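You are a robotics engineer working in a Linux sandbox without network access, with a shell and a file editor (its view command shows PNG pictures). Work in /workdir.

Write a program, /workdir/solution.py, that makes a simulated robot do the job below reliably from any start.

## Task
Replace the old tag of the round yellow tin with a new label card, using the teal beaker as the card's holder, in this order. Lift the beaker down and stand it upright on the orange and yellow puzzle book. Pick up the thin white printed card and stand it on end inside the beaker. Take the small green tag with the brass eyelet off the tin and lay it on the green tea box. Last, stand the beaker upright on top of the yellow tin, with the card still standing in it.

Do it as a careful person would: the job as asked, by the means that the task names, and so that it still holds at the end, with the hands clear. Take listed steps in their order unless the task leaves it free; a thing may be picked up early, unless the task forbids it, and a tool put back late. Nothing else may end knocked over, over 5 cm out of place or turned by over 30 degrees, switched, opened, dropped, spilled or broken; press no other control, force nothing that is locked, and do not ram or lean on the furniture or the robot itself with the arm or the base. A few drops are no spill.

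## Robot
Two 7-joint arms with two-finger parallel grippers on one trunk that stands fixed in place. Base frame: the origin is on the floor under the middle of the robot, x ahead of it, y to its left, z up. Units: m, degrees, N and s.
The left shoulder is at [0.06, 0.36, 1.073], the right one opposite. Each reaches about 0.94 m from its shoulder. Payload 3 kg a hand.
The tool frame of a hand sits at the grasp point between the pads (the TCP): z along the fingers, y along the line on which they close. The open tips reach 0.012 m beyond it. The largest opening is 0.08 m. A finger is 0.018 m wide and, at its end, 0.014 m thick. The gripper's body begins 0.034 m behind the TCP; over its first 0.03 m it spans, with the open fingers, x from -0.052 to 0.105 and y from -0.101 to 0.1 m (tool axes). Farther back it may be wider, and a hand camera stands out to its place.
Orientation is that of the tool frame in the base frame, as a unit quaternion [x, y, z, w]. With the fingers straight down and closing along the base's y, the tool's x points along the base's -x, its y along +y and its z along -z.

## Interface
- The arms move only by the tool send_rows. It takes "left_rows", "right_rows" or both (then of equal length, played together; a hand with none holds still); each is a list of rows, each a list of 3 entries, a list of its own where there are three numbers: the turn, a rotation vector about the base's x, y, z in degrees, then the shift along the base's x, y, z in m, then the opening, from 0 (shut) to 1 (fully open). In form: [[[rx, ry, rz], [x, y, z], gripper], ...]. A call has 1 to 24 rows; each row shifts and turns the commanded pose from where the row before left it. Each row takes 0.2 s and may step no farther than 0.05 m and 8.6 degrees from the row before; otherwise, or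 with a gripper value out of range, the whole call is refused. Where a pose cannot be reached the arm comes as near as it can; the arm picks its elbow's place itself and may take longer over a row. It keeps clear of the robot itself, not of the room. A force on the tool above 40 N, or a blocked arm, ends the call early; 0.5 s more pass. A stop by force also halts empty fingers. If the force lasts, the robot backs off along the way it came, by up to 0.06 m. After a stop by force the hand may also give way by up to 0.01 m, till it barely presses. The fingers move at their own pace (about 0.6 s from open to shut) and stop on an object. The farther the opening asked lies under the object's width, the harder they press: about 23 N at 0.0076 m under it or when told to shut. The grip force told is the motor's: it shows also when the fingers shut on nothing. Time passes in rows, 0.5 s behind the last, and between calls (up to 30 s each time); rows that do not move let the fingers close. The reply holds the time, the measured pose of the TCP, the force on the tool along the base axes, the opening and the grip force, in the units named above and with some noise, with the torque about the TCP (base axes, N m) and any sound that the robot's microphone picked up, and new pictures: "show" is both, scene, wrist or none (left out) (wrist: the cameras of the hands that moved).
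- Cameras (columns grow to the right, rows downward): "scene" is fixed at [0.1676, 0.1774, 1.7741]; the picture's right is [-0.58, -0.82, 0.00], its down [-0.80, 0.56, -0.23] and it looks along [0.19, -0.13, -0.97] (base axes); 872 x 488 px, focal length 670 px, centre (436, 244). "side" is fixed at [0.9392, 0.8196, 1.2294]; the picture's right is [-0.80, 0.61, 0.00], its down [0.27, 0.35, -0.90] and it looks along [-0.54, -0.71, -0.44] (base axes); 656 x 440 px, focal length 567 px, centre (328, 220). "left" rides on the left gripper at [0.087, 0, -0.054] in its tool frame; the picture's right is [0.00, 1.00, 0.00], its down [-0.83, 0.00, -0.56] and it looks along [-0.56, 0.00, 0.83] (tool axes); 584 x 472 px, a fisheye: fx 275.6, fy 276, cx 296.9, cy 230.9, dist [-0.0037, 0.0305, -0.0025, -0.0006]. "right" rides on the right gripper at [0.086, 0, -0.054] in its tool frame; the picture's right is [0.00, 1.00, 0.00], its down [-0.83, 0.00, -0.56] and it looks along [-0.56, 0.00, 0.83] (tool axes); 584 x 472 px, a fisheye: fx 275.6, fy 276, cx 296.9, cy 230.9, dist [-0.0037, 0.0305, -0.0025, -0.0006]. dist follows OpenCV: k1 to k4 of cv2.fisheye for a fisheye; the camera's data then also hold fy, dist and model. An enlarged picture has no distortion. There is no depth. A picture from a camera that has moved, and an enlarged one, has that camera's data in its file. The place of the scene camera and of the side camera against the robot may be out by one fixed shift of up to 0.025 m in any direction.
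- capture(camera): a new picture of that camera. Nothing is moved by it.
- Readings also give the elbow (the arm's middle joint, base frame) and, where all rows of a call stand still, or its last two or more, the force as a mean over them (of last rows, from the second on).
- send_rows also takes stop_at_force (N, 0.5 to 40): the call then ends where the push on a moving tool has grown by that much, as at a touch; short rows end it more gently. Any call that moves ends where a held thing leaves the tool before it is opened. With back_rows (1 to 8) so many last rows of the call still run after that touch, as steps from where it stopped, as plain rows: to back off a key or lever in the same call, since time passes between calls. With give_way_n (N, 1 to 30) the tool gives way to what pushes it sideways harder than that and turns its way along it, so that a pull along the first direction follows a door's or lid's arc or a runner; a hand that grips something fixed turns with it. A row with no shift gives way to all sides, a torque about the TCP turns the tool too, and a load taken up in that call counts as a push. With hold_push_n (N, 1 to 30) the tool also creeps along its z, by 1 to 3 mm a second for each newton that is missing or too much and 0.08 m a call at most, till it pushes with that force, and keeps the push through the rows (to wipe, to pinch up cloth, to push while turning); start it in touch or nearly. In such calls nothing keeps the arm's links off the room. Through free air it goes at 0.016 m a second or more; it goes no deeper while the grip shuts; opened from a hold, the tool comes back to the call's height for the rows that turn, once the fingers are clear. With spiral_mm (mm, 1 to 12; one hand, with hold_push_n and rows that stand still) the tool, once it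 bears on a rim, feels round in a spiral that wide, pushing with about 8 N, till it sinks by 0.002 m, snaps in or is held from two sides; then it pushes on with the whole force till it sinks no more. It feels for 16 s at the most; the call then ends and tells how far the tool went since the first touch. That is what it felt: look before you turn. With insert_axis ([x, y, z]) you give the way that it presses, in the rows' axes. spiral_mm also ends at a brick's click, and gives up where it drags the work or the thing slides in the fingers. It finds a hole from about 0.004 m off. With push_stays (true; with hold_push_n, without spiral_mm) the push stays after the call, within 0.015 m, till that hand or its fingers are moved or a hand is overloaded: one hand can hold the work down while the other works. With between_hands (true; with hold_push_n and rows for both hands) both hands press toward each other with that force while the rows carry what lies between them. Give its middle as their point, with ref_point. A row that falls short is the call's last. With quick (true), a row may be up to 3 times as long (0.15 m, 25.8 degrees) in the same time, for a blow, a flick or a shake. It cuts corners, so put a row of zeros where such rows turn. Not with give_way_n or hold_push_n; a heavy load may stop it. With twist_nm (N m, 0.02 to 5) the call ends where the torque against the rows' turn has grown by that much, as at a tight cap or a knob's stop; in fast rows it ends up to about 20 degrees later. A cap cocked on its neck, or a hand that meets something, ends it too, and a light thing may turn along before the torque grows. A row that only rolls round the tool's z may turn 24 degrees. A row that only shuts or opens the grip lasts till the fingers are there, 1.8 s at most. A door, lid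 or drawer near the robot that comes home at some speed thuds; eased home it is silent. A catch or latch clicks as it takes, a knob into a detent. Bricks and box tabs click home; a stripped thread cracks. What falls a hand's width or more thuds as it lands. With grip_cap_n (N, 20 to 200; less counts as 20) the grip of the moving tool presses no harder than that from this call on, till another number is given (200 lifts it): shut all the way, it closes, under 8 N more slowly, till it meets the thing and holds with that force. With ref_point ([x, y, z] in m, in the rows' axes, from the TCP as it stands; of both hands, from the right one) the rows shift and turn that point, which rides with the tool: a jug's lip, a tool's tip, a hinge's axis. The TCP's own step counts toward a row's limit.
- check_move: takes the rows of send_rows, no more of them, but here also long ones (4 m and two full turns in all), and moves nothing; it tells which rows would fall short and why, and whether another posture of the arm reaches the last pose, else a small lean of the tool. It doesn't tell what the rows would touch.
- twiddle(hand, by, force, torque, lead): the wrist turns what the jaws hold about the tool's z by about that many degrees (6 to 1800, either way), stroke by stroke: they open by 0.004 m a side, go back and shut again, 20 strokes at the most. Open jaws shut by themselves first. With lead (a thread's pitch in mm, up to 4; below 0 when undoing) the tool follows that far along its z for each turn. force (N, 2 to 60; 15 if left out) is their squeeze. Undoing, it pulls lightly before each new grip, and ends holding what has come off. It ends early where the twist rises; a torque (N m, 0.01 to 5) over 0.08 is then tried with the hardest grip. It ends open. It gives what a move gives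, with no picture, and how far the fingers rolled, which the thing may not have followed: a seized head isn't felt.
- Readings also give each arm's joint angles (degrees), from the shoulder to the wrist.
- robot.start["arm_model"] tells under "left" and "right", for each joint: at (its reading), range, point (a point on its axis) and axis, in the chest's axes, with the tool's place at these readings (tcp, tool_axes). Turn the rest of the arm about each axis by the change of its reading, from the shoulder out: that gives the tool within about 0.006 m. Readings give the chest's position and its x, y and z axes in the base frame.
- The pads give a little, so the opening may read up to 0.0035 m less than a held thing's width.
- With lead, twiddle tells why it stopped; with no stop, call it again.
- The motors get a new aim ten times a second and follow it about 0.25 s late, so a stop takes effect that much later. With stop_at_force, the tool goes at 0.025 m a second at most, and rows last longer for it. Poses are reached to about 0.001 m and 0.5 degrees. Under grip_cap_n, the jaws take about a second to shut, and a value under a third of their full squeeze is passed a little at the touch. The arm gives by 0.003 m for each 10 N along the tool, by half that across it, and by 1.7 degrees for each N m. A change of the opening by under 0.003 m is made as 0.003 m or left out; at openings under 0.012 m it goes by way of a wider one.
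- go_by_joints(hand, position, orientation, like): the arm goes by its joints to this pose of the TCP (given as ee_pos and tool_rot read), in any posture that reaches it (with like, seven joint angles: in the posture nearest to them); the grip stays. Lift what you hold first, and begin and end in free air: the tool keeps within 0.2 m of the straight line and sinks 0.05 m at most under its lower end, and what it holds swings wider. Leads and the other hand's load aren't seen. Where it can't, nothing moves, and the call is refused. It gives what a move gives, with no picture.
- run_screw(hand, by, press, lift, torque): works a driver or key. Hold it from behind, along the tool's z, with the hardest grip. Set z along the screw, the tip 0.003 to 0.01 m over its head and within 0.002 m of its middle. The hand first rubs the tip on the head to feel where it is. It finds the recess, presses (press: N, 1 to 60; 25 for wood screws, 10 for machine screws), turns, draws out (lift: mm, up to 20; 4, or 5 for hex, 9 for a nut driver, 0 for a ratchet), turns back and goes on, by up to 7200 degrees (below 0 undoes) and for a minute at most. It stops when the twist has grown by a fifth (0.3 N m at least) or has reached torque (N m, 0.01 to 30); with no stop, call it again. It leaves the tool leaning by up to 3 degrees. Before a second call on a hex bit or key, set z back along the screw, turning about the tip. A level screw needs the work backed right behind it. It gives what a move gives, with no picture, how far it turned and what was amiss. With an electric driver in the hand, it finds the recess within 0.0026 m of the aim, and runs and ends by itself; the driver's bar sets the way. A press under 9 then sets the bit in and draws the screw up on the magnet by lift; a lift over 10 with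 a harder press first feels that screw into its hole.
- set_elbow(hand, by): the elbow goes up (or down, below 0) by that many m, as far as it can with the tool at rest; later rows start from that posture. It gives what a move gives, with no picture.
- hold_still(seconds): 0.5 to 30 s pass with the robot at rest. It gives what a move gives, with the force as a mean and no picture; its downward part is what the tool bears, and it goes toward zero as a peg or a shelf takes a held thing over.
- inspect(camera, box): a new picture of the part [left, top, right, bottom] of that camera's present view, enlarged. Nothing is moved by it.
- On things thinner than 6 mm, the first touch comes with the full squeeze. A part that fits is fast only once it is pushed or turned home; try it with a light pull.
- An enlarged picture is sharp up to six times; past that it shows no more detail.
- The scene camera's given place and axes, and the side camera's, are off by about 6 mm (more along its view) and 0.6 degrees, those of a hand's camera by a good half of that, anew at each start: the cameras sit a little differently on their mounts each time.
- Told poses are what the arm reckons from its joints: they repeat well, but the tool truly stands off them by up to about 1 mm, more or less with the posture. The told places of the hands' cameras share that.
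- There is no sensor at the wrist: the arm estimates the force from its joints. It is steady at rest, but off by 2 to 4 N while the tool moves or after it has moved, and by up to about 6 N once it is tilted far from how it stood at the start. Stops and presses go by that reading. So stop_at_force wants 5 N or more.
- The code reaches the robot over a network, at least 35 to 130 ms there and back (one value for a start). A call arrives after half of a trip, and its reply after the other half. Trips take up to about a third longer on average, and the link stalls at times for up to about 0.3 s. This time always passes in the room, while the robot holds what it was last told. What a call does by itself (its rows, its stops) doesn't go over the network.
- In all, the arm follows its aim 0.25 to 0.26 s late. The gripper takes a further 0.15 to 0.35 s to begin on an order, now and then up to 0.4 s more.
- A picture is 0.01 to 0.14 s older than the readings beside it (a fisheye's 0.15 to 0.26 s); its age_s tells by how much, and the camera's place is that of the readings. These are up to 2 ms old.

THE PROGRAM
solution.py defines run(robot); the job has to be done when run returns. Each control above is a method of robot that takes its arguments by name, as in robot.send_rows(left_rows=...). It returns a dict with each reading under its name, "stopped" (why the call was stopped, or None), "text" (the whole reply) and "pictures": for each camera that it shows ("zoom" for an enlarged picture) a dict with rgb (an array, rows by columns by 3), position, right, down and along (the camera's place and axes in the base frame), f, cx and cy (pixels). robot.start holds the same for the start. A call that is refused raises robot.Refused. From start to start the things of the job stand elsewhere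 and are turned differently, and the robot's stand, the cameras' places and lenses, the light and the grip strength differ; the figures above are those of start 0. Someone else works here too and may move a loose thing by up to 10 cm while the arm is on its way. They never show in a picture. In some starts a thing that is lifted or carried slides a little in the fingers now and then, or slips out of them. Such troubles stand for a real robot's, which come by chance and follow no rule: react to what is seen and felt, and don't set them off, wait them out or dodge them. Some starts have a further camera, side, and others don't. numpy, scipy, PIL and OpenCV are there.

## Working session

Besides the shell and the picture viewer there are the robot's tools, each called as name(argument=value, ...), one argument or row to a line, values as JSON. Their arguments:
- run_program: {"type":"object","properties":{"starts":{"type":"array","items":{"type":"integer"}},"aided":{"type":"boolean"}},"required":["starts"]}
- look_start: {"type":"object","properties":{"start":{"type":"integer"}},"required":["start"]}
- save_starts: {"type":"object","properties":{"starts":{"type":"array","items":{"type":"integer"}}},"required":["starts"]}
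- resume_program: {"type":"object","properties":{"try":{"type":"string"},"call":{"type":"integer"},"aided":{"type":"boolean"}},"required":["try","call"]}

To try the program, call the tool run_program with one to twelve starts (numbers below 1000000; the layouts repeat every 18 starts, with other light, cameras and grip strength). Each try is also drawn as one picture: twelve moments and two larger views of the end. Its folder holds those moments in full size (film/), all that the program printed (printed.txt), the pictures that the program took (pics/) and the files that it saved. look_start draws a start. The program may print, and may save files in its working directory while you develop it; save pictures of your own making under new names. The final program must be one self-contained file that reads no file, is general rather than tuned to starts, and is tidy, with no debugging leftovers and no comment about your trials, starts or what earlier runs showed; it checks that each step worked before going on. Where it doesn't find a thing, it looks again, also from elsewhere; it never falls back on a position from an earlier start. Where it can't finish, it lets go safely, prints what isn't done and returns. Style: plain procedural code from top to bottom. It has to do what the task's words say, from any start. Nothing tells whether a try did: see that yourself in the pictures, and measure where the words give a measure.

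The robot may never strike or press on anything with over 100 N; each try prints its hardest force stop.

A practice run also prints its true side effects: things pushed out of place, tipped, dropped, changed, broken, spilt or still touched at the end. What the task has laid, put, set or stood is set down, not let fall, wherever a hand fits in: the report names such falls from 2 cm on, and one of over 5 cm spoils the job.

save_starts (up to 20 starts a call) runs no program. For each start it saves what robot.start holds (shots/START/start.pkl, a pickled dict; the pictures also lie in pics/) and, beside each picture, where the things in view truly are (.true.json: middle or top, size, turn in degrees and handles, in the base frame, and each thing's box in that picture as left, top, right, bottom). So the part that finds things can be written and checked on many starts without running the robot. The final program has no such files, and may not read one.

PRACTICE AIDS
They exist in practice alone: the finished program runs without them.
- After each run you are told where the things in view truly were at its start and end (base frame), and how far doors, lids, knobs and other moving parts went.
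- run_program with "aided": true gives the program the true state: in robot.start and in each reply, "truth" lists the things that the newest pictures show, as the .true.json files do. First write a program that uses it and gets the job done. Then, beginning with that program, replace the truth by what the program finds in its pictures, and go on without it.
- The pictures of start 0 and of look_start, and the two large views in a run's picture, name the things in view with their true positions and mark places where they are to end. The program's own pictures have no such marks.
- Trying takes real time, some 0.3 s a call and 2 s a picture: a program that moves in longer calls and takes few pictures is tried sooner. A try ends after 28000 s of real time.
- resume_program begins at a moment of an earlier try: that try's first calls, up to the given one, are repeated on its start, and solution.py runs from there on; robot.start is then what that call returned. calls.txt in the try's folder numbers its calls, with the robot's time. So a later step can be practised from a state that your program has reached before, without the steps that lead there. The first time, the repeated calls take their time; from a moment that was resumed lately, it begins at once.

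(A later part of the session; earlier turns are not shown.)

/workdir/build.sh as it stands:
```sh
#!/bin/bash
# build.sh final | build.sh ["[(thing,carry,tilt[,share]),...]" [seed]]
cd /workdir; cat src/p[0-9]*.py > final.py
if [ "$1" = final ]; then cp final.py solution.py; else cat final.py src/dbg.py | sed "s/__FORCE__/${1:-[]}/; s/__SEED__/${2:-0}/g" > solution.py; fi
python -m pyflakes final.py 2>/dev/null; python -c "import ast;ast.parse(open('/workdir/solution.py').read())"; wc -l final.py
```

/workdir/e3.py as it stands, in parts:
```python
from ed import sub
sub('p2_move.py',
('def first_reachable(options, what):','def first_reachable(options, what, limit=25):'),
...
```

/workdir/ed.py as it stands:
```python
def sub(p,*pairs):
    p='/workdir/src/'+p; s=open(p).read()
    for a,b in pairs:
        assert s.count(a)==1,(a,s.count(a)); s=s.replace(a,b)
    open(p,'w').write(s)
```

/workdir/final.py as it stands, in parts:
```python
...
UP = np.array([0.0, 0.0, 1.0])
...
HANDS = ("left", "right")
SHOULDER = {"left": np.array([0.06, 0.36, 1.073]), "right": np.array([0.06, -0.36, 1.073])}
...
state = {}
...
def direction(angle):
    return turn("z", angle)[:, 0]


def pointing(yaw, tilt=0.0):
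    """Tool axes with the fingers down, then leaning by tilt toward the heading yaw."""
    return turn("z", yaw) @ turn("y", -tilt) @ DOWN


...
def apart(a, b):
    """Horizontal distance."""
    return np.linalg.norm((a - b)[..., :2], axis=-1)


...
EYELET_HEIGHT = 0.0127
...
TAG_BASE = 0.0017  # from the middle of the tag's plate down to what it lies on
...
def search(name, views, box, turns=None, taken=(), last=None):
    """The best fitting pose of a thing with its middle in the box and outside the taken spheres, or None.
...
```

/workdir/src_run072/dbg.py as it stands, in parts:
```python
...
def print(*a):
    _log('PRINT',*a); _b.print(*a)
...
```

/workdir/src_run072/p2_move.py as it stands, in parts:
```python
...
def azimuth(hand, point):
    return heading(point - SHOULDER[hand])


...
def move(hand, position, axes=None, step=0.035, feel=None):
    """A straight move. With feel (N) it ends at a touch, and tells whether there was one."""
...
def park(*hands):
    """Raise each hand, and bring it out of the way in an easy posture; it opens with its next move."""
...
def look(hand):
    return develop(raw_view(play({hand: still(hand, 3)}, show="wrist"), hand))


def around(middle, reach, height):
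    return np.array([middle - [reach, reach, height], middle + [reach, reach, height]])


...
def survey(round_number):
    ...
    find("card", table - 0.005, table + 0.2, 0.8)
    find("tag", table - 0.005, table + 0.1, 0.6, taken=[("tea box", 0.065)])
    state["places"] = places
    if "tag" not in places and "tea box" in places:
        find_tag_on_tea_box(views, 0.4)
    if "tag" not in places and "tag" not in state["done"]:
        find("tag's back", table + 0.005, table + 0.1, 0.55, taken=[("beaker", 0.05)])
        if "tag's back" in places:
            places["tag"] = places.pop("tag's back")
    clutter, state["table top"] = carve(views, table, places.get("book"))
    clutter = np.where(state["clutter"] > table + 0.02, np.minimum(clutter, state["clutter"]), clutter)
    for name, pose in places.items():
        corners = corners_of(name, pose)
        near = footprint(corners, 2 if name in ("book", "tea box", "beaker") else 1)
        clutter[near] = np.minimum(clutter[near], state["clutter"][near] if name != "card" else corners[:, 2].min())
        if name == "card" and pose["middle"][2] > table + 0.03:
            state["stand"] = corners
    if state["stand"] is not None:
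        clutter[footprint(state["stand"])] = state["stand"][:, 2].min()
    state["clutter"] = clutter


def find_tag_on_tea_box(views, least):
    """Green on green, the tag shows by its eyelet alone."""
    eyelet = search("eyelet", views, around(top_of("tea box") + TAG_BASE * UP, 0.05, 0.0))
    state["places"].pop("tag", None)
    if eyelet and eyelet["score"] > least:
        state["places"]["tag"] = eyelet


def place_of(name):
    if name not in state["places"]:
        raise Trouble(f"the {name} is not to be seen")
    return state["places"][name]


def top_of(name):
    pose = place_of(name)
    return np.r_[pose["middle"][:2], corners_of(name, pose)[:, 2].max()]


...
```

run_program(
  starts=[159,160,161,162,163,164,165,166,167,168,169,170],
  aided=false,
)

```text
start 159: the program ran to its end; ended at 255 s after 113 calls; force stops 0; side effects: none; picture: runs/074_start159/film.png
truly, at the start (base frame, m): picnic beaker middle [0.48, 0.345, 0.755], turned -90.0 degrees; puzzle book middle [0.373, -0.324, 0.634], turned -82.0 degrees; code card middle [0.53, 0.125, 0.76], turned -90.0 degrees; tarp tab with an open eyelet middle [0.745, 0.151, 0.687], turned -90.0 degrees; tea box middle [0.48, 0.345, 0.667], turned -90.0 degrees; mint tin middle [0.745, 0.151, 0.655], turned -90.0 degrees; card box middle [0.294, 0.043, 0.662], turned -115.0 degrees; candles box middle [0.53, 0.125, 0.695], turned -90.0 degrees; snack packet middle [0.456, -0.155, 0.64], turned -65.0 degrees
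truly, at the end (base frame, m): picnic beaker middle [0.747, 0.151, 0.73], turned -105.0 degrees; puzzle book middle [0.373, -0.324, 0.634], turned -82.0 degrees; code card middle [0.746, 0.151, 0.735], turned -176.0 degrees; tarp tab with an open eyelet middle [0.481, 0.344, 0.712], turned -90.0 degrees; tea box middle [0.48, 0.345, 0.667], turned -90.0 degrees; mint tin middle [0.745, 0.15, 0.655], turned -90.0 degrees
truly, parts that move: fan rotor turns from 0 (shut) to 360 (open) degrees: 0 at the start, 0 to 0 on the way, 0 at the end; fan speed key slides from 0 (shut) to 3 (open) mm: -0 at the start, -0 to -0 on the way, -0 at the end; speaker key slides from 0 (shut) to 3 (open) mm: -0 at the start, -0 to -0 on the way, -0 at the end

start 160: the program ran to its end; ended at 257 s after 115 calls; force stops 0; side effects: none; picture: runs/074_start160/film.png
truly, at the start (base frame, m): picnic beaker middle [0.53, 0.295, 0.755], turned -90.0 degrees; puzzle book middle [0.423, -0.374, 0.634], turned -82.0 degrees; code card middle [0.58, 0.075, 0.76], turned -90.0 degrees; tarp tab with an open eyelet middle [0.795, 0.101, 0.687], turned -90.0 degrees; tea box middle [0.53, 0.295, 0.667], turned -90.0 degrees; mint tin middle [0.795, 0.101, 0.655], turned -90.0 degrees; fan rotor middle [0.871, -0.369, 0.996], turned to 0.0 degrees (shut 0.0, open 360.0); cordless fan middle [0.872, -0.364, 0.867], turned -98.0 degrees; speaker key middle [0.812, -0.116, 0.716], slid to -0.0 (shut 0.0, open 0.003)
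truly, at the end (base frame, m): picnic beaker middle [0.793, 0.101, 0.73], turned -103.0 degrees; puzzle book middle [0.423, -0.374, 0.634], turned -82.0 degrees; code card middle [0.794, 0.103, 0.735], turned 54.0 degrees; tarp tab with an open eyelet middle [0.531, 0.295, 0.712], turned -90.0 degrees; tea box middle [0.53, 0.295, 0.667], turned -90.0 degrees; mint tin middle [0.795, 0.101, 0.655], turned -90.0 degrees
truly, parts that move: fan rotor turns from 0 (shut) to 360 (open) degrees: 0 at the start, 0 to 0 on the way, 0 at the end; speaker key slides from 0 (shut) to 3 (open) mm: -0 at the start, -0 to -0 on the way, -0 at the end; fan speed key slides from 0 (shut) to 3 (open) mm: -0 at the start, -0 to -0 on the way, -0 at the end

start 161: the program ran to its end; ended at 253 s after 113 calls; force stops 0; side effects: none; picture: runs/074_start161/film.png
truly, at the start (base frame, m): picnic beaker middle [0.48, 0.345, 0.755], turned -90.0 degrees; puzzle book middle [0.373, -0.324, 0.634], turned -82.0 degrees; code card middle [0.53, 0.125, 0.76], turned -90.0 degrees; tarp tab with an open eyelet middle [0.745, 0.151, 0.687], turned -90.0 degrees; tea box middle [0.48, 0.345, 0.667], turned -90.0 degrees; mint tin middle [0.745, 0.151, 0.655], turned -90.0 degrees; fan rotor middle [0.821, -0.319, 0.996], turned to 0.0 degrees (shut 0.0, open 360.0); cordless fan middle [0.822, -0.314, 0.867], turned -98.0 degrees; speaker key middle [0.762, -0.066, 0.716], slid to -0.0 (shut 0.0, open 0.003)
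truly, at the end (base frame, m): picnic beaker middle [0.746, 0.15, 0.73], turned -105.0 degrees; puzzle book middle [0.373, -0.324, 0.634], turned -82.0 degrees; code card middle [0.746, 0.151, 0.735], turned 93.0 degrees; tarp tab with an open eyelet middle [0.482, 0.345, 0.712], turned -90.0 degrees; tea box middle [0.48, 0.345, 0.667], turned -90.0 degrees; mint tin middle [0.745, 0.151, 0.655], turned -90.0 degrees
truly, parts that move: fan rotor turns from 0 (shut) to 360 (open) degrees: 0 at the start, 0 to 0 on the way, 0 at the end; speaker key slides from 0 (shut) to 3 (open) mm: -0 at the start, -0 to -0 on the way, -0 at the end; fan speed key slides from 0 (shut) to 3 (open) mm: -0 at the start, -0 to -0 on the way, -0 at the end

start 162: the program ran to its end; ended at 240 s after 113 calls; force stops 0; side effects: none; picture: runs/074_start162/film.png
truly, at the start (base frame, m): picnic beaker middle [0.48, 0.445, 0.755], turned -90.0 degrees; puzzle book middle [0.373, -0.224, 0.634], turned -82.0 degrees; code card middle [0.53, 0.225, 0.76], turned -90.0 degrees; tarp tab with an open eyelet middle [0.745, 0.251, 0.687], turned -90.0 degrees; tea box middle [0.48, 0.445, 0.667], turned -90.0 degrees; mint tin middle [0.745, 0.251, 0.655], turned -90.0 degrees; candles box middle [0.53, 0.225, 0.695], turned -90.0 degrees; snack packet middle [0.456, -0.055, 0.64], turned -65.0 degrees; speaker key middle [0.762, 0.034, 0.716], slid to -0.0 (shut 0.0, open 0.003); card box middle [0.294, 0.143, 0.662], turned -115.0 degrees; fan rotor middle [0.821, -0.219, 0.996], turned to 0.0 degrees (shut 0.0, open 360.0); cordless fan middle [0.822, -0.214, 0.867], turned -98.0 degrees
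truly, at the end (base frame, m): picnic beaker middle [0.746, 0.251, 0.73], turned -111.0 degrees; puzzle book middle [0.373, -0.224, 0.634], turned -82.0 degrees; code card middle [0.746, 0.25, 0.746], turned -56.0 degrees; tarp tab with an open eyelet middle [0.481, 0.445, 0.712], turned -93.0 degrees; tea box middle [0.48, 0.445, 0.667], turned -90.0 degrees; mint tin middle [0.745, 0.251, 0.655], turned -90.0 degrees
truly, parts that move: speaker key slides from 0 (shut) to 3 (open) mm: -0 at the start, -0 to -0 on the way, -0 at the end; fan rotor turns from 0 (shut) to 360 (open) degrees: 0 at the start, 0 to 0 on the way, 0 at the end; fan speed key slides from 0 (shut) to 3 (open) mm: -0 at the start, -0 to -0 on the way, -0 at the end

start 163: the program ran to its end; ended at 248 s after 114 calls; force stops 0; side effects: none; picture: runs/074_start163/film.png
truly, at the start (base frame, m): picnic beaker middle [0.48, 0.345, 0.755], turned -90.0 degrees; puzzle book middle [0.373, -0.324, 0.634], turned -82.0 degrees; code card middle [0.53, 0.125, 0.76], turned -90.0 degrees; tarp tab with an open eyelet middle [0.745, 0.151, 0.687], turned -90.0 degrees; tea box middle [0.48, 0.345, 0.667], turned -90.0 degrees; mint tin middle [0.745, 0.151, 0.655], turned -90.0 degrees; candles box middle [0.53, 0.125, 0.695], turned -90.0 degrees; snack packet middle [0.456, -0.155, 0.64], turned -65.0 degrees; speaker key middle [0.762, -0.065, 0.716], slid to -0.0 (shut 0.0, open 0.003); fan rotor middle [0.821, -0.319, 0.996], turned to 0.0 degrees (shut 0.0, open 360.0); card box middle [0.294, 0.043, 0.662], turned -115.0 degrees; cordless fan middle [0.822, -0.313, 0.867], turned -98.0 degrees
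truly, at the end (base frame, m): picnic beaker middle [0.746, 0.15, 0.73], turned -104.0 degrees; puzzle book middle [0.373, -0.324, 0.634], turned -82.0 degrees; code card middle [0.746, 0.15, 0.735], turned 24.0 degrees; tarp tab with an open eyelet middle [0.48, 0.344, 0.712], turned -90.0 degrees; tea box middle [0.48, 0.345, 0.667], turned -90.0 degrees; mint tin middle [0.745, 0.151, 0.655], turned -90.0 degrees
truly, parts that move: speaker key slides from 0 (shut) to 3 (open) mm: -0 at the start, -0 to -0 on the way, -0 at the end; fan rotor turns from 0 (shut) to 360 (open) degrees: 0 at the start, 0 to 0 on the way, 0 at the end; fan speed key slides from 0 (shut) to 3 (open) mm: -0 at the start, -0 to -0 on the way, -0 at the end

start 164: the program ran to its end; ended at 458 s after 185 calls; force stops 0; side effects: none; picture: runs/074_start164/film.png
truly, at the start (base frame, m): picnic beaker middle [0.48, 0.345, 0.755], turned -90.0 degrees; puzzle book middle [0.373, -0.324, 0.634], turned -82.0 degrees; code card middle [0.53, 0.125, 0.76], turned -90.0 degrees; tarp tab with an open eyelet middle [0.745, 0.151, 0.687], turned -90.0 degrees; tea box middle [0.48, 0.345, 0.667], turned -90.0 degrees; mint tin middle [0.745, 0.151, 0.655], turned -90.0 degrees; candles box middle [0.53, 0.125, 0.695], turned -90.0 degrees; snack packet middle [0.456, -0.155, 0.64], turned -65.0 degrees; speaker key middle [0.762, -0.065, 0.716], slid to -0.0 (shut 0.0, open 0.003); card box middle [0.294, 0.043, 0.662], turned -115.0 degrees; fan rotor middle [0.821, -0.319, 0.996], turned to 0.0 degrees (shut 0.0, open 360.0); cordless fan middle [0.822, -0.313, 0.867], turned -98.0 degrees; portable speaker middle [0.762, -0.065, 0.672], turned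 -98.0 degrees
truly, at the end (base frame, m): picnic beaker middle [0.749, 0.151, 0.73], turned -41.0 degrees; puzzle book middle [0.373, -0.324, 0.634], turned -82.0 degrees; code card middle [0.749, 0.151, 0.735], turned 110.0 degrees; tarp tab with an open eyelet middle [0.48, 0.344, 0.712], turned -92.0 degrees; tea box middle [0.48, 0.345, 0.667], turned -90.0 degrees; mint tin middle [0.745, 0.151, 0.655], turned -90.0 degrees
truly, parts that move: speaker key slides from 0 (shut) to 3 (open) mm: -0 at the start, -0 to -0 on the way, -0 at the end; fan rotor turns from 0 (shut) to 360 (open) degrees: 0 at the start, 0 to 0 on the way, 0 at the end; fan speed key slides from 0 (shut) to 3 (open) mm: -0 at the start, -0 to -0 on the way, -0 at the end
Trouble: the beaker is no longer in the fingers
Trouble: the beaker is no longer in the fingers
Trouble: the beaker is no longer in the fingers

start 165: the program ran to its end; ended at 552 s after 233 calls; force stops 0; side effects: none; picture: runs/074_start165/film.png
truly, at the start (base frame, m): picnic beaker middle [0.48, 0.345, 0.755], turned -90.0 degrees; puzzle book middle [0.373, -0.324, 0.634], turned -82.0 degrees; code card middle [0.53, 0.125, 0.76], turned -90.0 degrees; tarp tab with an open eyelet middle [0.745, 0.151, 0.687], turned -90.0 degrees; tea box middle [0.48, 0.345, 0.667], turned -90.0 degrees; mint tin middle [0.745, 0.151, 0.655], turned -90.0 degrees; fan rotor middle [0.821, -0.319, 0.996], turned to 0.0 degrees (shut 0.0, open 360.0); cordless fan middle [0.822, -0.313, 0.867], turned -98.0 degrees; speaker key middle [0.762, -0.065, 0.716], slid to -0.0 (shut 0.0, open 0.003); portable speaker middle [0.762, -0.065, 0.672], turned -98.0 degrees; fan speed key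 middle [0.764, -0.26, 0.667], slid to -0.0 (shut 0.0, open 0.003); leather handbag middle [0.612, -0.342, 0.717], turned -140.0 degrees; candles box middle [0.53, 0.125, 0.695], turned -90.0 degrees; snack packet middle [0.456, -0.155, 0.64], turned -65.0 degrees
truly, at the end (base frame, m): picnic beaker middle [0.751, 0.143, 0.73], turned 169.0 degrees; puzzle book middle [0.373, -0.324, 0.634], turned -82.0 degrees; code card middle [0.75, 0.137, 0.734], turned -97.0 degrees; tarp tab with an open eyelet middle [0.479, 0.348, 0.712], turned 0.0 degrees; tea box middle [0.48, 0.345, 0.667], turned -90.0 degrees; mint tin middle [0.745, 0.151, 0.655], turned -90.0 degrees
truly, parts that move: fan rotor turns from 0 (shut) to 360 (open) degrees: 0 at the start, 0 to 0 on the way, 0 at the end; speaker key slides from 0 (shut) to 3 (open) mm: -0 at the start, -0 to -0 on the way, -0 at the end; fan speed key slides from 0 (shut) to 3 (open) mm: -0 at the start, -0 to -0 on the way, -0 at the end
Trouble: the beaker is no longer in the fingers
Trouble: the beaker had to be put in the open first
Trouble: the hand met something on its way to the beaker

start 166: the program ran to its end; ended at 251 s after 114 calls; force stops 0; side effects: none; picture: runs/074_start166/film.png
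truly, at the start (base frame, m): picnic beaker middle [0.48, 0.345, 0.755], turned -90.0 degrees; puzzle book middle [0.373, -0.324, 0.634], turned -82.0 degrees; code card middle [0.53, 0.125, 0.76], turned -90.0 degrees; tarp tab with an open eyelet middle [0.745, 0.151, 0.687], turned -90.0 degrees; tea box middle [0.48, 0.345, 0.667], turned -90.0 degrees; mint tin middle [0.745, 0.151, 0.655], turned -90.0 degrees; fan rotor middle [0.821, -0.319, 0.996], turned to 0.0 degrees (shut 0.0, open 360.0); speaker key middle [0.762, -0.065, 0.716], slid to -0.0 (shut 0.0, open 0.003); cordless fan middle [0.822, -0.313, 0.867], turned -98.0 degrees; candles box middle [0.53, 0.125, 0.695], turned -90.0 degrees; portable speaker middle [0.762, -0.065, 0.672], turned -98.0 degrees; snack packet middle [0.456, -0.155, 0.64], turned -65.0 degrees
truly, at the end (base frame, m): picnic beaker middle [0.747, 0.151, 0.73], turned -105.0 degrees; puzzle book middle [0.373, -0.324, 0.634], turned -82.0 degrees; code card middle [0.747, 0.151, 0.735], turned -119.0 degrees; tarp tab with an open eyelet middle [0.481, 0.349, 0.712], turned -1.0 degrees; tea box middle [0.48, 0.345, 0.667], turned -90.0 degrees; mint tin middle [0.745, 0.151, 0.655], turned -90.0 degrees
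truly, parts that move: fan rotor turns from 0 (shut) to 360 (open) degrees: 0 at the start, 0 to 0 on the way, 0 at the end; speaker key slides from 0 (shut) to 3 (open) mm: -0 at the start, -0 to -0 on the way, -0 at the end; fan speed key slides from 0 (shut) to 3 (open) mm: -0 at the start, -0 to -0 on the way, -0 at the end

start 167: the program ran to its end; ended at 514 s after 153 calls; force stops 0; side effects: none; picture: runs/074_start167/film.png
truly, at the start (base frame, m): picnic beaker middle [0.53, 0.395, 0.755], turned -90.0 degrees; puzzle book middle [0.423, -0.274, 0.634], turned -82.0 degrees; code card middle [0.58, 0.175, 0.76], turned -90.0 degrees; tarp tab with an open eyelet middle [0.795, 0.201, 0.687], turned -90.0 degrees; tea box middle [0.53, 0.395, 0.667], turned -90.0 degrees; mint tin middle [0.795, 0.201, 0.655], turned -90.0 degrees; candles box middle [0.58, 0.175, 0.695], turned -90.0 degrees; card box middle [0.344, 0.093, 0.662], turned -115.0 degrees; snack packet middle [0.506, -0.105, 0.64], turned -65.0 degrees
truly, at the end (base frame, m): picnic beaker middle [0.425, -0.275, 0.688], turned -155.0 degrees; puzzle book middle [0.423, -0.274, 0.634], turned -82.0 degrees; code card middle [0.424, -0.275, 0.693], turned 158.0 degrees; tarp tab with an open eyelet middle [0.588, 0.395, 0.637], turned -90.0 degrees; tea box middle [0.53, 0.395, 0.667], turned -90.0 degrees; mint tin middle [0.795, 0.201, 0.655], turned -90.0 degrees
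truly, parts that move: fan rotor turns from 0 (shut) to 360 (open) degrees: 0 at the start, 0 to 0 on the way, 0 at the end; fan speed key slides from 0 (shut) to 3 (open) mm: -0 at the start, -0 to -0 on the way, -0 at the end; speaker key slides from 0 (shut) to 3 (open) mm: -0 at the start, -0 to -0 on the way, -0 at the end
Trouble: the tag is no longer in the fingers
Trouble: the tag is not to be seen
Trouble: the tag is not to be seen
Trouble: the tag is not to be seen
Trouble: the tag is not to be seen
Trouble: the tag is not to be seen
Trouble: the tag is not to be seen
Trouble: the tag is not to be seen
Trouble: the tag is not to be seen
Trouble: the tag is not to be seen
Not done: lay the tag on the tea box
Not done: stand the beaker on the tin

start 168: the program ran to its end; ended at 378 s after 170 calls; force stops 0; side effects: tea was pushed out of place; picture: runs/074_start168/film.png
truly, at the start (base frame, m): picnic beaker middle [0.48, 0.395, 0.755], turned -90.0 degrees; puzzle book middle [0.373, -0.274, 0.634], turned -82.0 degrees; code card middle [0.53, 0.175, 0.76], turned -90.0 degrees; tarp tab with an open eyelet middle [0.745, 0.201, 0.687], turned -90.0 degrees; tea box middle [0.48, 0.395, 0.667], turned -90.0 degrees; mint tin middle [0.745, 0.201, 0.655], turned -90.0 degrees; candles box middle [0.53, 0.175, 0.695], turned -90.0 degrees
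truly, at the end (base frame, m): picnic beaker middle [0.748, 0.2, 0.73], turned -111.0 degrees; puzzle book middle [0.373, -0.274, 0.634], turned -82.0 degrees; code card middle [0.747, 0.202, 0.735], turned 112.0 degrees; tarp tab with an open eyelet middle [0.471, 0.49, 0.712], turned -90.0 degrees; tea box middle [0.47, 0.49, 0.667], turned -90.0 degrees; mint tin middle [0.745, 0.201, 0.655], turned -90.0 degrees
truly, parts that move: fan rotor turns from 0 (shut) to 360 (open) degrees: 0 at the start, 0 to 0 on the way, 0 at the end; fan speed key slides from 0 (shut) to 3 (open) mm: -0 at the start, -0 to -0 on the way, -0 at the end; speaker key slides from 0 (shut) to 3 (open) mm: -0 at the start, -0 to -0 on the way, -0 at the end
Trouble: the tag is no longer in the fingers
Trouble: the beaker is no longer in the fingers

start 169: the program ran to its end; ended at 316 s after 135 calls; force stops 0; side effects: none; picture: runs/074_start169/film.png
truly, at the start (base frame, m): picnic beaker middle [0.48, 0.295, 0.755], turned -90.0 degrees; puzzle book middle [0.373, -0.374, 0.634], turned -82.0 degrees; code card middle [0.53, 0.075, 0.76], turned -90.0 degrees; tarp tab with an open eyelet middle [0.745, 0.101, 0.687], turned -90.0 degrees; tea box middle [0.48, 0.295, 0.667], turned -90.0 degrees; mint tin middle [0.745, 0.101, 0.655], turned -90.0 degrees; fan rotor middle [0.821, -0.369, 0.996], turned to 0.0 degrees (shut 0.0, open 360.0); cordless fan middle [0.822, -0.364, 0.867], turned -98.0 degrees; speaker key middle [0.762, -0.116, 0.716], slid to -0.0 (shut 0.0, open 0.003); candles box middle [0.53, 0.075, 0.695], turned -90.0 degrees; portable speaker middle [0.762, -0.116, 0.672], turned -98.0 degrees
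truly, at the end (base frame, m): picnic beaker middle [0.746, 0.101, 0.73], turned -39.0 degrees; puzzle book middle [0.373, -0.374, 0.634], turned -82.0 degrees; code card middle [0.745, 0.1, 0.735], turned -121.0 degrees; tarp tab with an open eyelet middle [0.482, 0.3, 0.712], turned -93.0 degrees; tea box middle [0.48, 0.295, 0.667], turned -90.0 degrees; mint tin middle [0.745, 0.1, 0.655], turned -90.0 degrees
truly, parts that move: fan rotor turns from 0 (shut) to 360 (open) degrees: 0 at the start, 0 to 0 on the way, 0 at the end; speaker key slides from 0 (shut) to 3 (open) mm: -0 at the start, -0 to -0 on the way, -0 at the end; fan speed key slides from 0 (shut) to 3 (open) mm: -0 at the start, -0 to -0 on the way, -0 at the end
Trouble: the beaker is no longer in the fingers

start 170: the program ran to its end; ended at 251 s after 114 calls; force stops 0; side effects: none; picture: runs/074_start170/film.png
truly, at the start (base frame, m): picnic beaker middle [0.53, 0.295, 0.755], turned -90.0 degrees; puzzle book middle [0.423, -0.374, 0.634], turned -82.0 degrees; code card middle [0.58, 0.075, 0.76], turned -90.0 degrees; tarp tab with an open eyelet middle [0.795, 0.101, 0.687], turned -90.0 degrees; tea box middle [0.53, 0.295, 0.667], turned -90.0 degrees; mint tin middle [0.795, 0.101, 0.655], turned -90.0 degrees
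truly, at the end (base frame, m): picnic beaker middle [0.797, 0.101, 0.73], turned -102.0 degrees; puzzle book middle [0.423, -0.374, 0.634], turned -82.0 degrees; code card middle [0.796, 0.1, 0.746], turned -125.0 degrees; tarp tab with an open eyelet middle [0.531, 0.301, 0.712], turned -90.0 degrees; tea box middle [0.53, 0.295, 0.667], turned -90.0 degrees; mint tin middle [0.795, 0.101, 0.655], turned -90.0 degrees
truly, parts that move: fan speed key slides from 0 (shut) to 3 (open) mm: -0 at the start, -0 to -0 on the way, -0 at the end; speaker key slides from 0 (shut) to 3 (open) mm: -0 at the start, -0 to -0 on the way, -0 at the end
```

```bash
cd /workdir && cat runs/074_start168/calls.txt | tr '\n' ';' | cut -c1-4500; echo; ls runs/074_start168/film runs/074_start168/pics | tr '\n' ' '; echo; cat runs/074_start167/calls.txt | sed -n 70,110p | tr '\n' ';'; ls runs/074_start167/pics | tr '\n' ' '
```

```text
1 1.3 s go_by_joints;2 4.4 s go_by_joints;3 7.9 s send_rows;4 9.1 s send_rows;5 11.2 s send_rows;6 12.4 s send_rows;7 15.6 s send_rows;8 16.7 s send_rows;9 18.5 s go_by_joints;10 19.9 s go_by_joints;11 49.9 s check_move;12 50.7 s send_rows;13 52.6 s send_rows;14 53.6 s send_rows;15 54.7 s send_rows;16 56.0 s send_rows;17 57.2 s send_rows;18 58.1 s send_rows;19 61.1 s send_rows;20 62.5 s send_rows;21 63.5 s send_rows;22 68.9 s send_rows;23 70.0 s send_rows;24 71.2 s send_rows;25 73.0 s send_rows;26 78.3 s send_rows;27 79.4 s send_rows;28 80.7 s send_rows;29 81.9 s send_rows;30 84.0 s send_rows;31 87.8 s go_by_joints;32 88.1 s check_move;33 89.6 s send_rows;34 95.8 s send_rows;35 98.3 s send_rows;36 100.2 s send_rows;37 104.3 s send_rows;38 104.4 s check_move;39 105.7 s send_rows;40 106.9 s send_rows;41 107.9 s send_rows;42 109.3 s send_rows;43 110.4 s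 send_rows;44 111.2 s send_rows;45 112.3 s send_rows;46 113.1 s send_rows;47 114.2 s send_rows;48 115.3 s send_rows;49 116.5 s send_rows;50 117.6 s send_rows;51 118.8 s send_rows;52 122.7 s send_rows;53 127.1 s send_rows;54 128.2 s send_rows;55 133.1 s send_rows;56 134.3 s send_rows;57 135.5 s send_rows;58 139.5 s send_rows;59 141.1 s send_rows;60 142.7 s send_rows;61 143.8 s send_rows;62 145.0 s send_rows;63 146.8 s send_rows;64 149.6 s go_by_joints;65 151.1 s send_rows;66 153.9 s go_by_joints;67 154.3 s check_move;68 154.3 s check_move;69 155.7 s send_rows;70 160.2 s send_rows;71 161.4 s send_rows;72 162.8 s send_rows;73 164.0 s send_rows;74 165.3 s send_rows;75 167.7 s send_rows;76 168.8 s send_rows;77 169.7 s send_rows;78 173.1 s send_rows;79 174.0 s send_rows;80 175.3 s send_rows;81 177.1 s send_rows;82 179.4 s go_by_joints;83 183.3 s send_rows;84 184.5 s send_rows;85 186.7 s send_rows;86 187.8 s send_rows;87 191.0 s send_rows;88 192.1 s send_rows;89 193.8 s go_by_joints;90 195.3 s go_by_joints;91 221.1 s check_move;92 221.1 s check_move;93 221.2 s check_move;94 221.2 s check_move;95 221.3 s check_move;96 221.3 s check_move;97 221.3 s check_move;98 221.4 s check_move;99 221.4 s check_move;100 221.5 s check_move;101 223.0 s send_rows;102 227.5 s send_rows;103 228.6 s send_rows;104 230.1 s send_rows;105 231.2 s send_rows;106 232.3 s send_rows;107 234.8 s send_rows;108 236.4 s send_rows;109 237.7 s send_rows;110 240.9 s send_rows;111 242.0 s send_rows;112 243.8 s send_rows;113 248.1 s send_rows;114 249.3 s send_rows;115 250.4 s send_rows;116 251.6 s send_rows;117 253.4 s send_rows;118 255.3 s go_by_joints;119 255.7 s check_move;120 257.3 s send_rows;121 262.8 s send_rows;122 264.5 s send_rows;123 265.7 s send_rows;124 267.0 s send_rows;125 268.1 s send_rows;126 269.1 s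 send_rows;127 272.0 s send_rows;128 273.7 s send_rows;129 274.5 s send_rows;130 277.3 s send_rows;131 278.6 s send_rows;132 280.0 s send_rows;133 281.7 s send_rows;134 284.3 s go_by_joints;135 287.7 s send_rows;136 288.8 s send_rows;137 291.1 s send_rows;138 292.3 s send_rows;139 295.6 s send_rows;140 296.8 s send_rows;141 298.6 s go_by_joints;142 299.9 s go_by_joints;143 324.5 s check_move;144 325.2 s send_rows;145 330.6 s send_rows;146 331.5 s send_rows;147 332.7 s send_rows;148 334.0 s send_rows;149 335.1 s send_rows;150 336.1 s send_rows;151 339.1 s send_rows;152 340.5 s send_rows;153 341.6 s send_rows;154 345.4 s send_rows;155 346.5 s send_rows;156 347.8 s send_rows;157 352.7 s send_rows;158 353.6 s send_rows;159 355.0 s send_rows;160 356.1 s send_rows;161 358.1 s send_rows;162 360.9 s go_by_joints;163 364.4 s send_rows;164 365.6 s send_rows;165 368.6 s send_rows;166 370.5 s send_rows;167 373.7 s send_rows;168 374.8 s send_rows;169 376.6 s go_by_joints;170 378.0 s go_by_joints;

runs/074_start168/film: 00_0s.png 01_50s.png 02_69s.png 03_84s.png 04_104s.png 05_123s.png 06_150s.png 07_179s.png 08_235s.png 09_263s.png 10_324s.png 11_378s.png  runs/074_start168/pics: 000_left.json 000_left.png 000_right.json 000_right.png 000_scene.json 000_scene.png 000_side.json 000_side.png 005_left.json 005_left.png 005_right.json 005_right.png 007_left.json 007_left.png 007_right.json 007_right.png 010_left.json 010_left.png 010_right.json 010_right.png 018_left.json 018_left.png 021_left.json 021_left.png 030_left.json 030_left.png 036_left.json 036_left.png 046_right.json 046_right.png 051_right.json 051_right.png 068_right.json 068_right.png 071_left.json 071_left.png 078_right.json 078_right.png 089_left.json 089_left.png 091_left.json 091_left.png 104_left.json 104_left.png 104_right.json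 104_right.png 106_left.json 106_left.png 106_right.json 106_right.png 109_left.json 109_left.png 109_right.json 109_right.png 125_left.json 125_left.png 127_left.json 127_left.png 134_left.json 134_left.png 140_left.json 140_left.png 148_left.json 148_left.png 150_left.json 150_left.png 162_left.json 162_left.png 162_right.json 162_right.png 164_left.json 164_left.png 164_right.json 164_right.png 167_left.json 167_left.png 167_right.json 167_right.png 175_left.json 175_left.png 177_left.json 177_left.png 184_left.json 184_left.png 189_left.json 189_left.png 194_left.json 194_left.png 194_right.json 194_right.png 196_left.json 196_left.png 196_right.json 196_right.png 198_left.json 198_left.png 198_right.json 198_right.png 
70 167.1 s send_rows;71 168.7 s send_rows;72 169.9 s send_rows;73 171.4 s send_rows;74 174.0 s send_rows;75 175.3 s send_rows;76 176.3 s send_rows;77 179.7 s send_rows;78 180.8 s send_rows;79 182.2 s send_rows;80 184.1 s send_rows;81 185.9 s go_by_joints;82 189.8 s send_rows;83 191.0 s send_rows;84 194.1 s send_rows;85 196.1 s send_rows;86 199.3 s send_rows;87 200.6 s send_rows;88 202.4 s go_by_joints;89 204.0 s go_by_joints;90 231.6 s send_rows;91 232.9 s send_rows;92 235.9 s send_rows;93 237.9 s send_rows;94 241.2 s send_rows;95 242.5 s send_rows;96 244.4 s go_by_joints;97 245.7 s go_by_joints;98 271.2 s send_rows;99 272.4 s send_rows;100 275.6 s send_rows;101 277.6 s send_rows;102 280.9 s send_rows;103 282.1 s send_rows;104 284.0 s go_by_joints;105 285.5 s go_by_joints;106 305.7 s send_rows;107 306.9 s send_rows;108 309.5 s send_rows;109 310.7 s send_rows;110 314.0 s send_rows;000_left.json 000_left.png 000_right.json 000_right.png 000_scene.json 000_scene.png 000_side.json 000_side.png 005_left.json 005_left.png 005_right.json 005_right.png 007_left.json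 007_left.png 007_right.json 007_right.png 010_left.json 010_left.png 010_right.json 010_right.png 019_left.json 019_left.png 022_left.json 022_left.png 031_left.json 031_left.png 037_left.json 037_left.png 047_right.json 047_right.png 052_right.json 052_right.png 069_right.json 069_right.png 072_left.json 072_left.png 079_right.json 079_right.png 089_left.json 089_left.png 091_left.json 091_left.png 104_left.json 104_left.png 104_right.json 104_right.png 106_left.json 106_left.png 106_right.json 106_right.png 109_left.json 109_left.png 109_right.json 109_right.png 114_left.json 114_left.png 114_right.json 114_right.png 116_left.json 116_left.png 116_right.json 116_right.png 118_left.json 118_left.png 118_right.json 118_right.png 124_left.json 124_left.png 124_right.json 124_right.png 126_left.json 126_left.png 126_right.json 126_right.png 128_left.json 128_left.png 128_right.json 128_right.png 134_left.json 134_left.png 134_right.json 134_right.png 136_left.json 136_left.png 136_right.json 136_right.png 138_left.json 138_left.png 138_right.json 138_right.png 143_left.json 143_left.png 143_right.json 143_right.png 145_left.json 145_left.png 145_right.json 145_right.png 147_left.json 147_left.png 147_right.json 147_right.png 152_left.json 152_left.png 152_right.json 152_right.png 154_left.json 154_left.png 154_right.json 154_right.png 156_left.json 156_left.png 156_right.json 156_right.png 161_left.json 161_left.png 161_right.json 161_right.png 163_left.json 163_left.png 163_right.json 163_right.png 165_left.json 165_left.png 165_right.json 165_right.png 170_left.json 170_left.png 170_right.json 170_right.png 172_left.json 172_left.png 172_right.json 172_right.png 174_left.json 174_left.png 174_right.json 174_right.png 179_left.json 179_left.png 179_right.json 179_right.png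 181_left.json 181_left.png 181_right.json 181_right.png 183_left.json 183_left.png 183_right.json 183_right.png 
```

View /workdir/runs/074_start168/film.png

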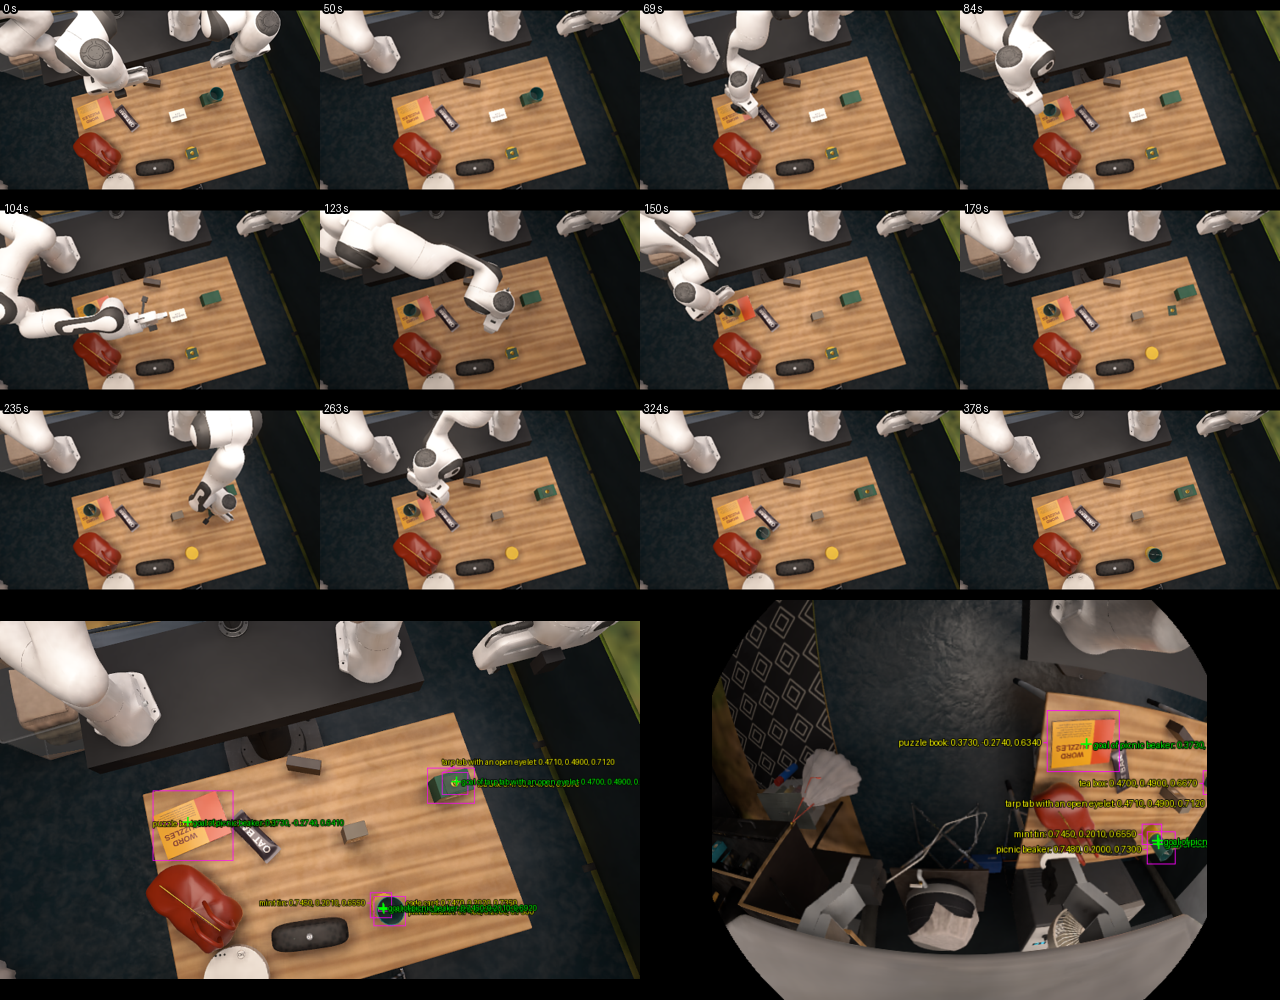

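View /workdir/runs/074_start167/film.png

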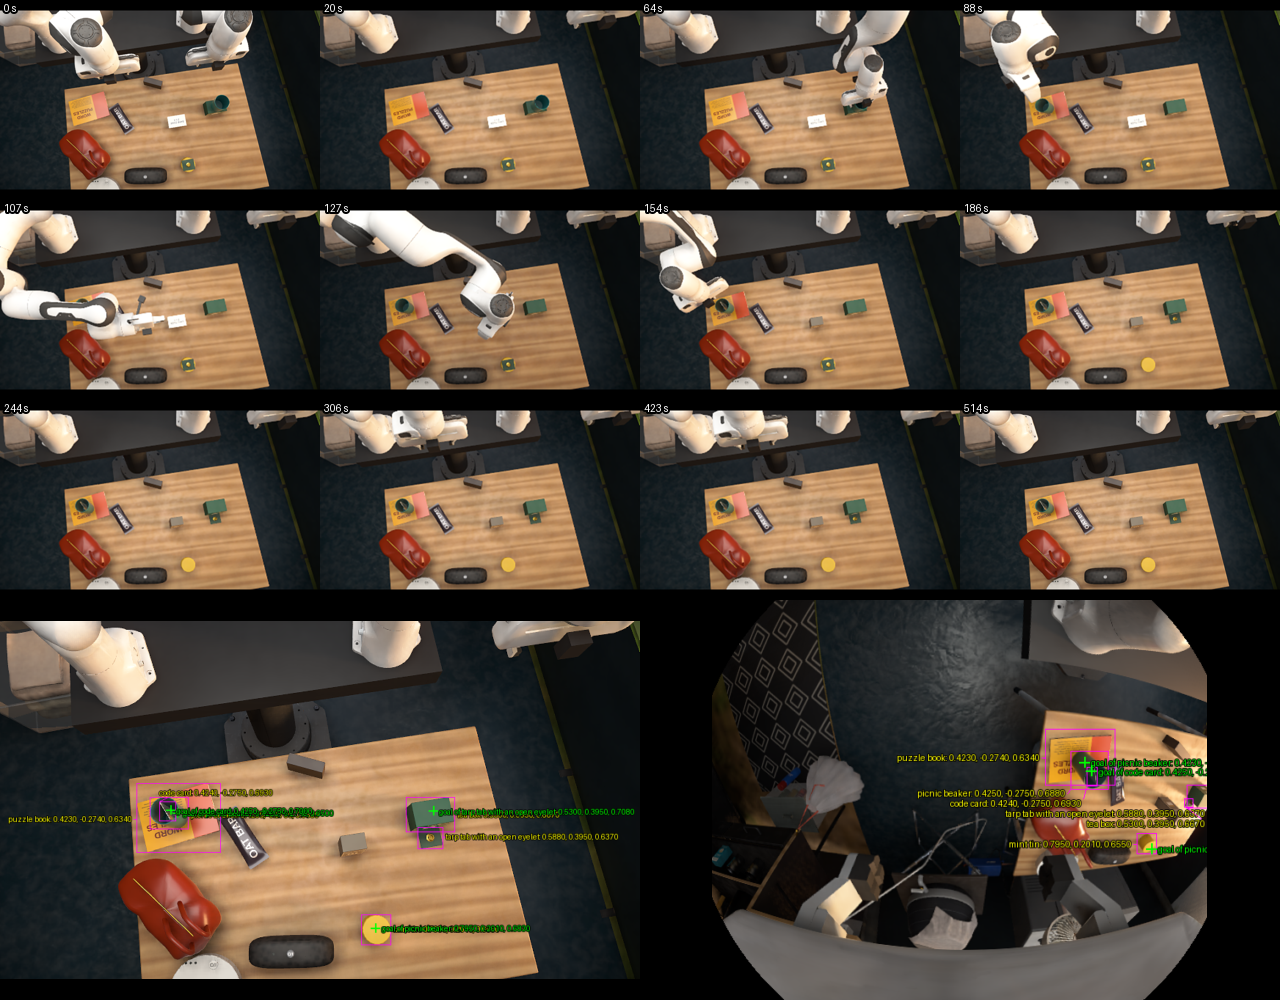

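```bash
cd /workdir && python - <<'E'
from ed import sub
sub('p2_move.py',('''            places["tag"] = places.pop("tag's back")
    clutter, state["table top"]''','''            places["tag"] = places.pop("tag's back")
        elif "tea box" in places:
            views.append(look_behind_tea_box(round_number))
            find_tag_by_tea_box(views[-1])
    clutter, state["table top"]'''),
('''def find_tag_on_tea_box(views, least):''','''def look_behind_tea_box(round_number):
    """A picture from right above its far side, which is hidden from the survey's places."""
    top = top_of("tea box")
    hand = min(HANDS, key=lambda hand: apart(top, SHOULDER[hand]))
    yaw = azimuth(hand, top)
    move(hand, top + 0.1 * direction(yaw + 45 * (round_number % 3 - 1)) + 0.22 * UP, pointing(yaw, -36))
    view = look(hand)
    park(hand)
    return view


def find_tag_by_tea_box(view):
    """Look for a tag that has fallen on the table there, either way up."""
    middle = place_of("tea box")["middle"]
    for model, height in (("tag", TAG_BASE), ("tag's back", EYELET_HEIGHT)):
        level = state["table"] + height
        pose = search(model, [view], around(np.r_[middle[:2], level], 0.2, 0.0), taken=[(middle, 0.055)])
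        if pose and pose["score"] > 0.6:
            state["places"]["tag"] = pose
            return


def find_tag_on_tea_box(views, least):'''))
E
cat > solution.py <<'E'
def run(robot):
    print(robot.start["text"][:900])
    for k in range(3):
        r = robot.capture(camera="scene")
        for t in r.get("truth") or []:
            if t["name"] in ("tea box", "tarp tab with an open eyelet"):
                print(r.get("time_s"), t["name"], t["centre"])
        robot.hold_still(seconds=0.5)
E
```

```text
(no output)
```

resume_program(
  try="074_start168",
  call=78,
  aided=true,
)

```text
start 168: the program ran to its end; ended at 176 s after 6 calls; force stops 0; side effects: tea was pushed out of place; picture: runs/075_start168/film.png
truly, at the start (base frame, m): picnic beaker middle [0.48, 0.395, 0.755], turned -90.0 degrees; puzzle book middle [0.373, -0.274, 0.634], turned -82.0 degrees; code card middle [0.53, 0.175, 0.76], turned -90.0 degrees; tarp tab with an open eyelet middle [0.745, 0.201, 0.687], turned -90.0 degrees; tea box middle [0.48, 0.395, 0.667], turned -90.0 degrees; mint tin middle [0.745, 0.201, 0.655], turned -90.0 degrees; candles box middle [0.53, 0.175, 0.695], turned -90.0 degrees
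truly, at the end (base frame, m): picnic beaker middle [0.373, -0.277, 0.688], turned -158.0 degrees; puzzle book middle [0.373, -0.274, 0.634], turned -82.0 degrees; code card middle [0.374, -0.275, 0.693], turned 63.0 degrees; tarp tab with an open eyelet middle [0.546, 0.395, 0.637], turned -9.0 degrees; tea box middle [0.47, 0.49, 0.667], turned -90.0 degrees; mint tin middle [0.745, 0.201, 0.655], turned -90.0 degrees; candles box middle [0.53, 0.175, 0.695], turned -90.0 degrees; low bamboo table middle [0.58, 0.095, 0.316], turned -90.0 degrees; card box middle [0.294, 0.093, 0.662], turned -115.0 degrees
truly, parts that move: fan rotor turns from 0 (shut) to 360 (open) degrees: 0 at the start, 0 to 0 on the way, 0 at the end; fan speed key slides from 0 (shut) to 3 (open) mm: -0 at the start, -0 to -0 on the way, -0 at the end; speaker key slides from 0 (shut) to 3 (open) mm: -0 at the start, -0 to -0 on the way, -0 at the end
time_s: 173.1
left_ee_pos: [0.5034, 0.3951, 0.7707]
left_tool_rot: [-0.39, 0.921, 0.0, 0.003]
left_wrist_force: [0.7, 0.8, -1.7]
left_moment: [-0.13, -0.01, -0.13]
left_opening: 0.0
left_grip_force: 25.2
left_joint angles: [5.3, 22.2, -7.3, 145.7, 12.3, 12.2, 32.4]
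left_elbow: [0.255, 0.353, 1.335]
right_ee_pos: [0.2504, -0.6194, 1.1501]
right_tool_rot: [-0.003, 1.0, 0.001, -0.001]
right_wrist_force: [1.3, -0.2, 0.6]
right_moment: [0.1, 0.03, 0.07]
right_opening: 0.0073
right_grip_force: 0.2
right_joint angles: [-49.1, -43.7, -3.6, 145.9, -2.5, 77.9, -51.4]
right_elbow: [-0.0479, -0.2429, 1.3578]
left joints allow a turn about the tool's z of: [300.0, -120.0]
chest position: [0.0002, -0.0001, 1.073]
chest axes: [[1.0, 0.0001, -0.0001], [-0.0001, 1.0, -0.0001], [0.0001, 0.0001, 1.0]]
heard: thud
stopped in row 14 (left hand): the held thing left the tool; the commanded pose is now the mea
None tarp tab with an open eyelet [0.546, 0.395, 0.637]
None tea box [0.471, 0.474, 0.667]
None tarp tab with an open eyelet [0.546, 0.395, 0.637]
None tea box [0.47, 0.49, 0.667]
None tarp tab with an open eyelet [0.546, 0.395, 0.637]
None tea box [0.47, 0.49, 0.667]
```

```bash
cd /workdir && ./build.sh
```

```text
1549 final.py
```

resume_program(
  try="074_start167",
  call=81,
  aided=true,
)

```text
start 167: the program ran to its end; ended at 339 s after 60 calls; force stops 0; side effects: none; picture: runs/076_start167/film.png
truly, at the start (base frame, m): picnic beaker middle [0.53, 0.395, 0.755], turned -90.0 degrees; puzzle book middle [0.423, -0.274, 0.634], turned -82.0 degrees; code card middle [0.58, 0.175, 0.76], turned -90.0 degrees; tarp tab with an open eyelet middle [0.795, 0.201, 0.687], turned -90.0 degrees; tea box middle [0.53, 0.395, 0.667], turned -90.0 degrees; mint tin middle [0.795, 0.201, 0.655], turned -90.0 degrees; candles box middle [0.58, 0.175, 0.695], turned -90.0 degrees; card box middle [0.344, 0.093, 0.662], turned -115.0 degrees; snack packet middle [0.506, -0.105, 0.64], turned -65.0 degrees
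truly, at the end (base frame, m): picnic beaker middle [0.796, 0.202, 0.73], turned -107.0 degrees; puzzle book middle [0.423, -0.274, 0.634], turned -82.0 degrees; code card middle [0.796, 0.202, 0.735], turned -157.0 degrees; tarp tab with an open eyelet middle [0.53, 0.394, 0.712], turned -91.0 degrees; tea box middle [0.529, 0.395, 0.667], turned -90.0 degrees; mint tin middle [0.795, 0.201, 0.655], turned -90.0 degrees
truly, parts that move: fan rotor turns from 0 (shut) to 360 (open) degrees: 0 at the start, 0 to 0 on the way, 0 at the end; fan speed key slides from 0 (shut) to 3 (open) mm: -0 at the start, -0 to -0 on the way, -0 at the end; speaker key slides from 0 (shut) to 3 (open) mm: -0 at the start, -0 to -0 on the way, -0 at the end
```

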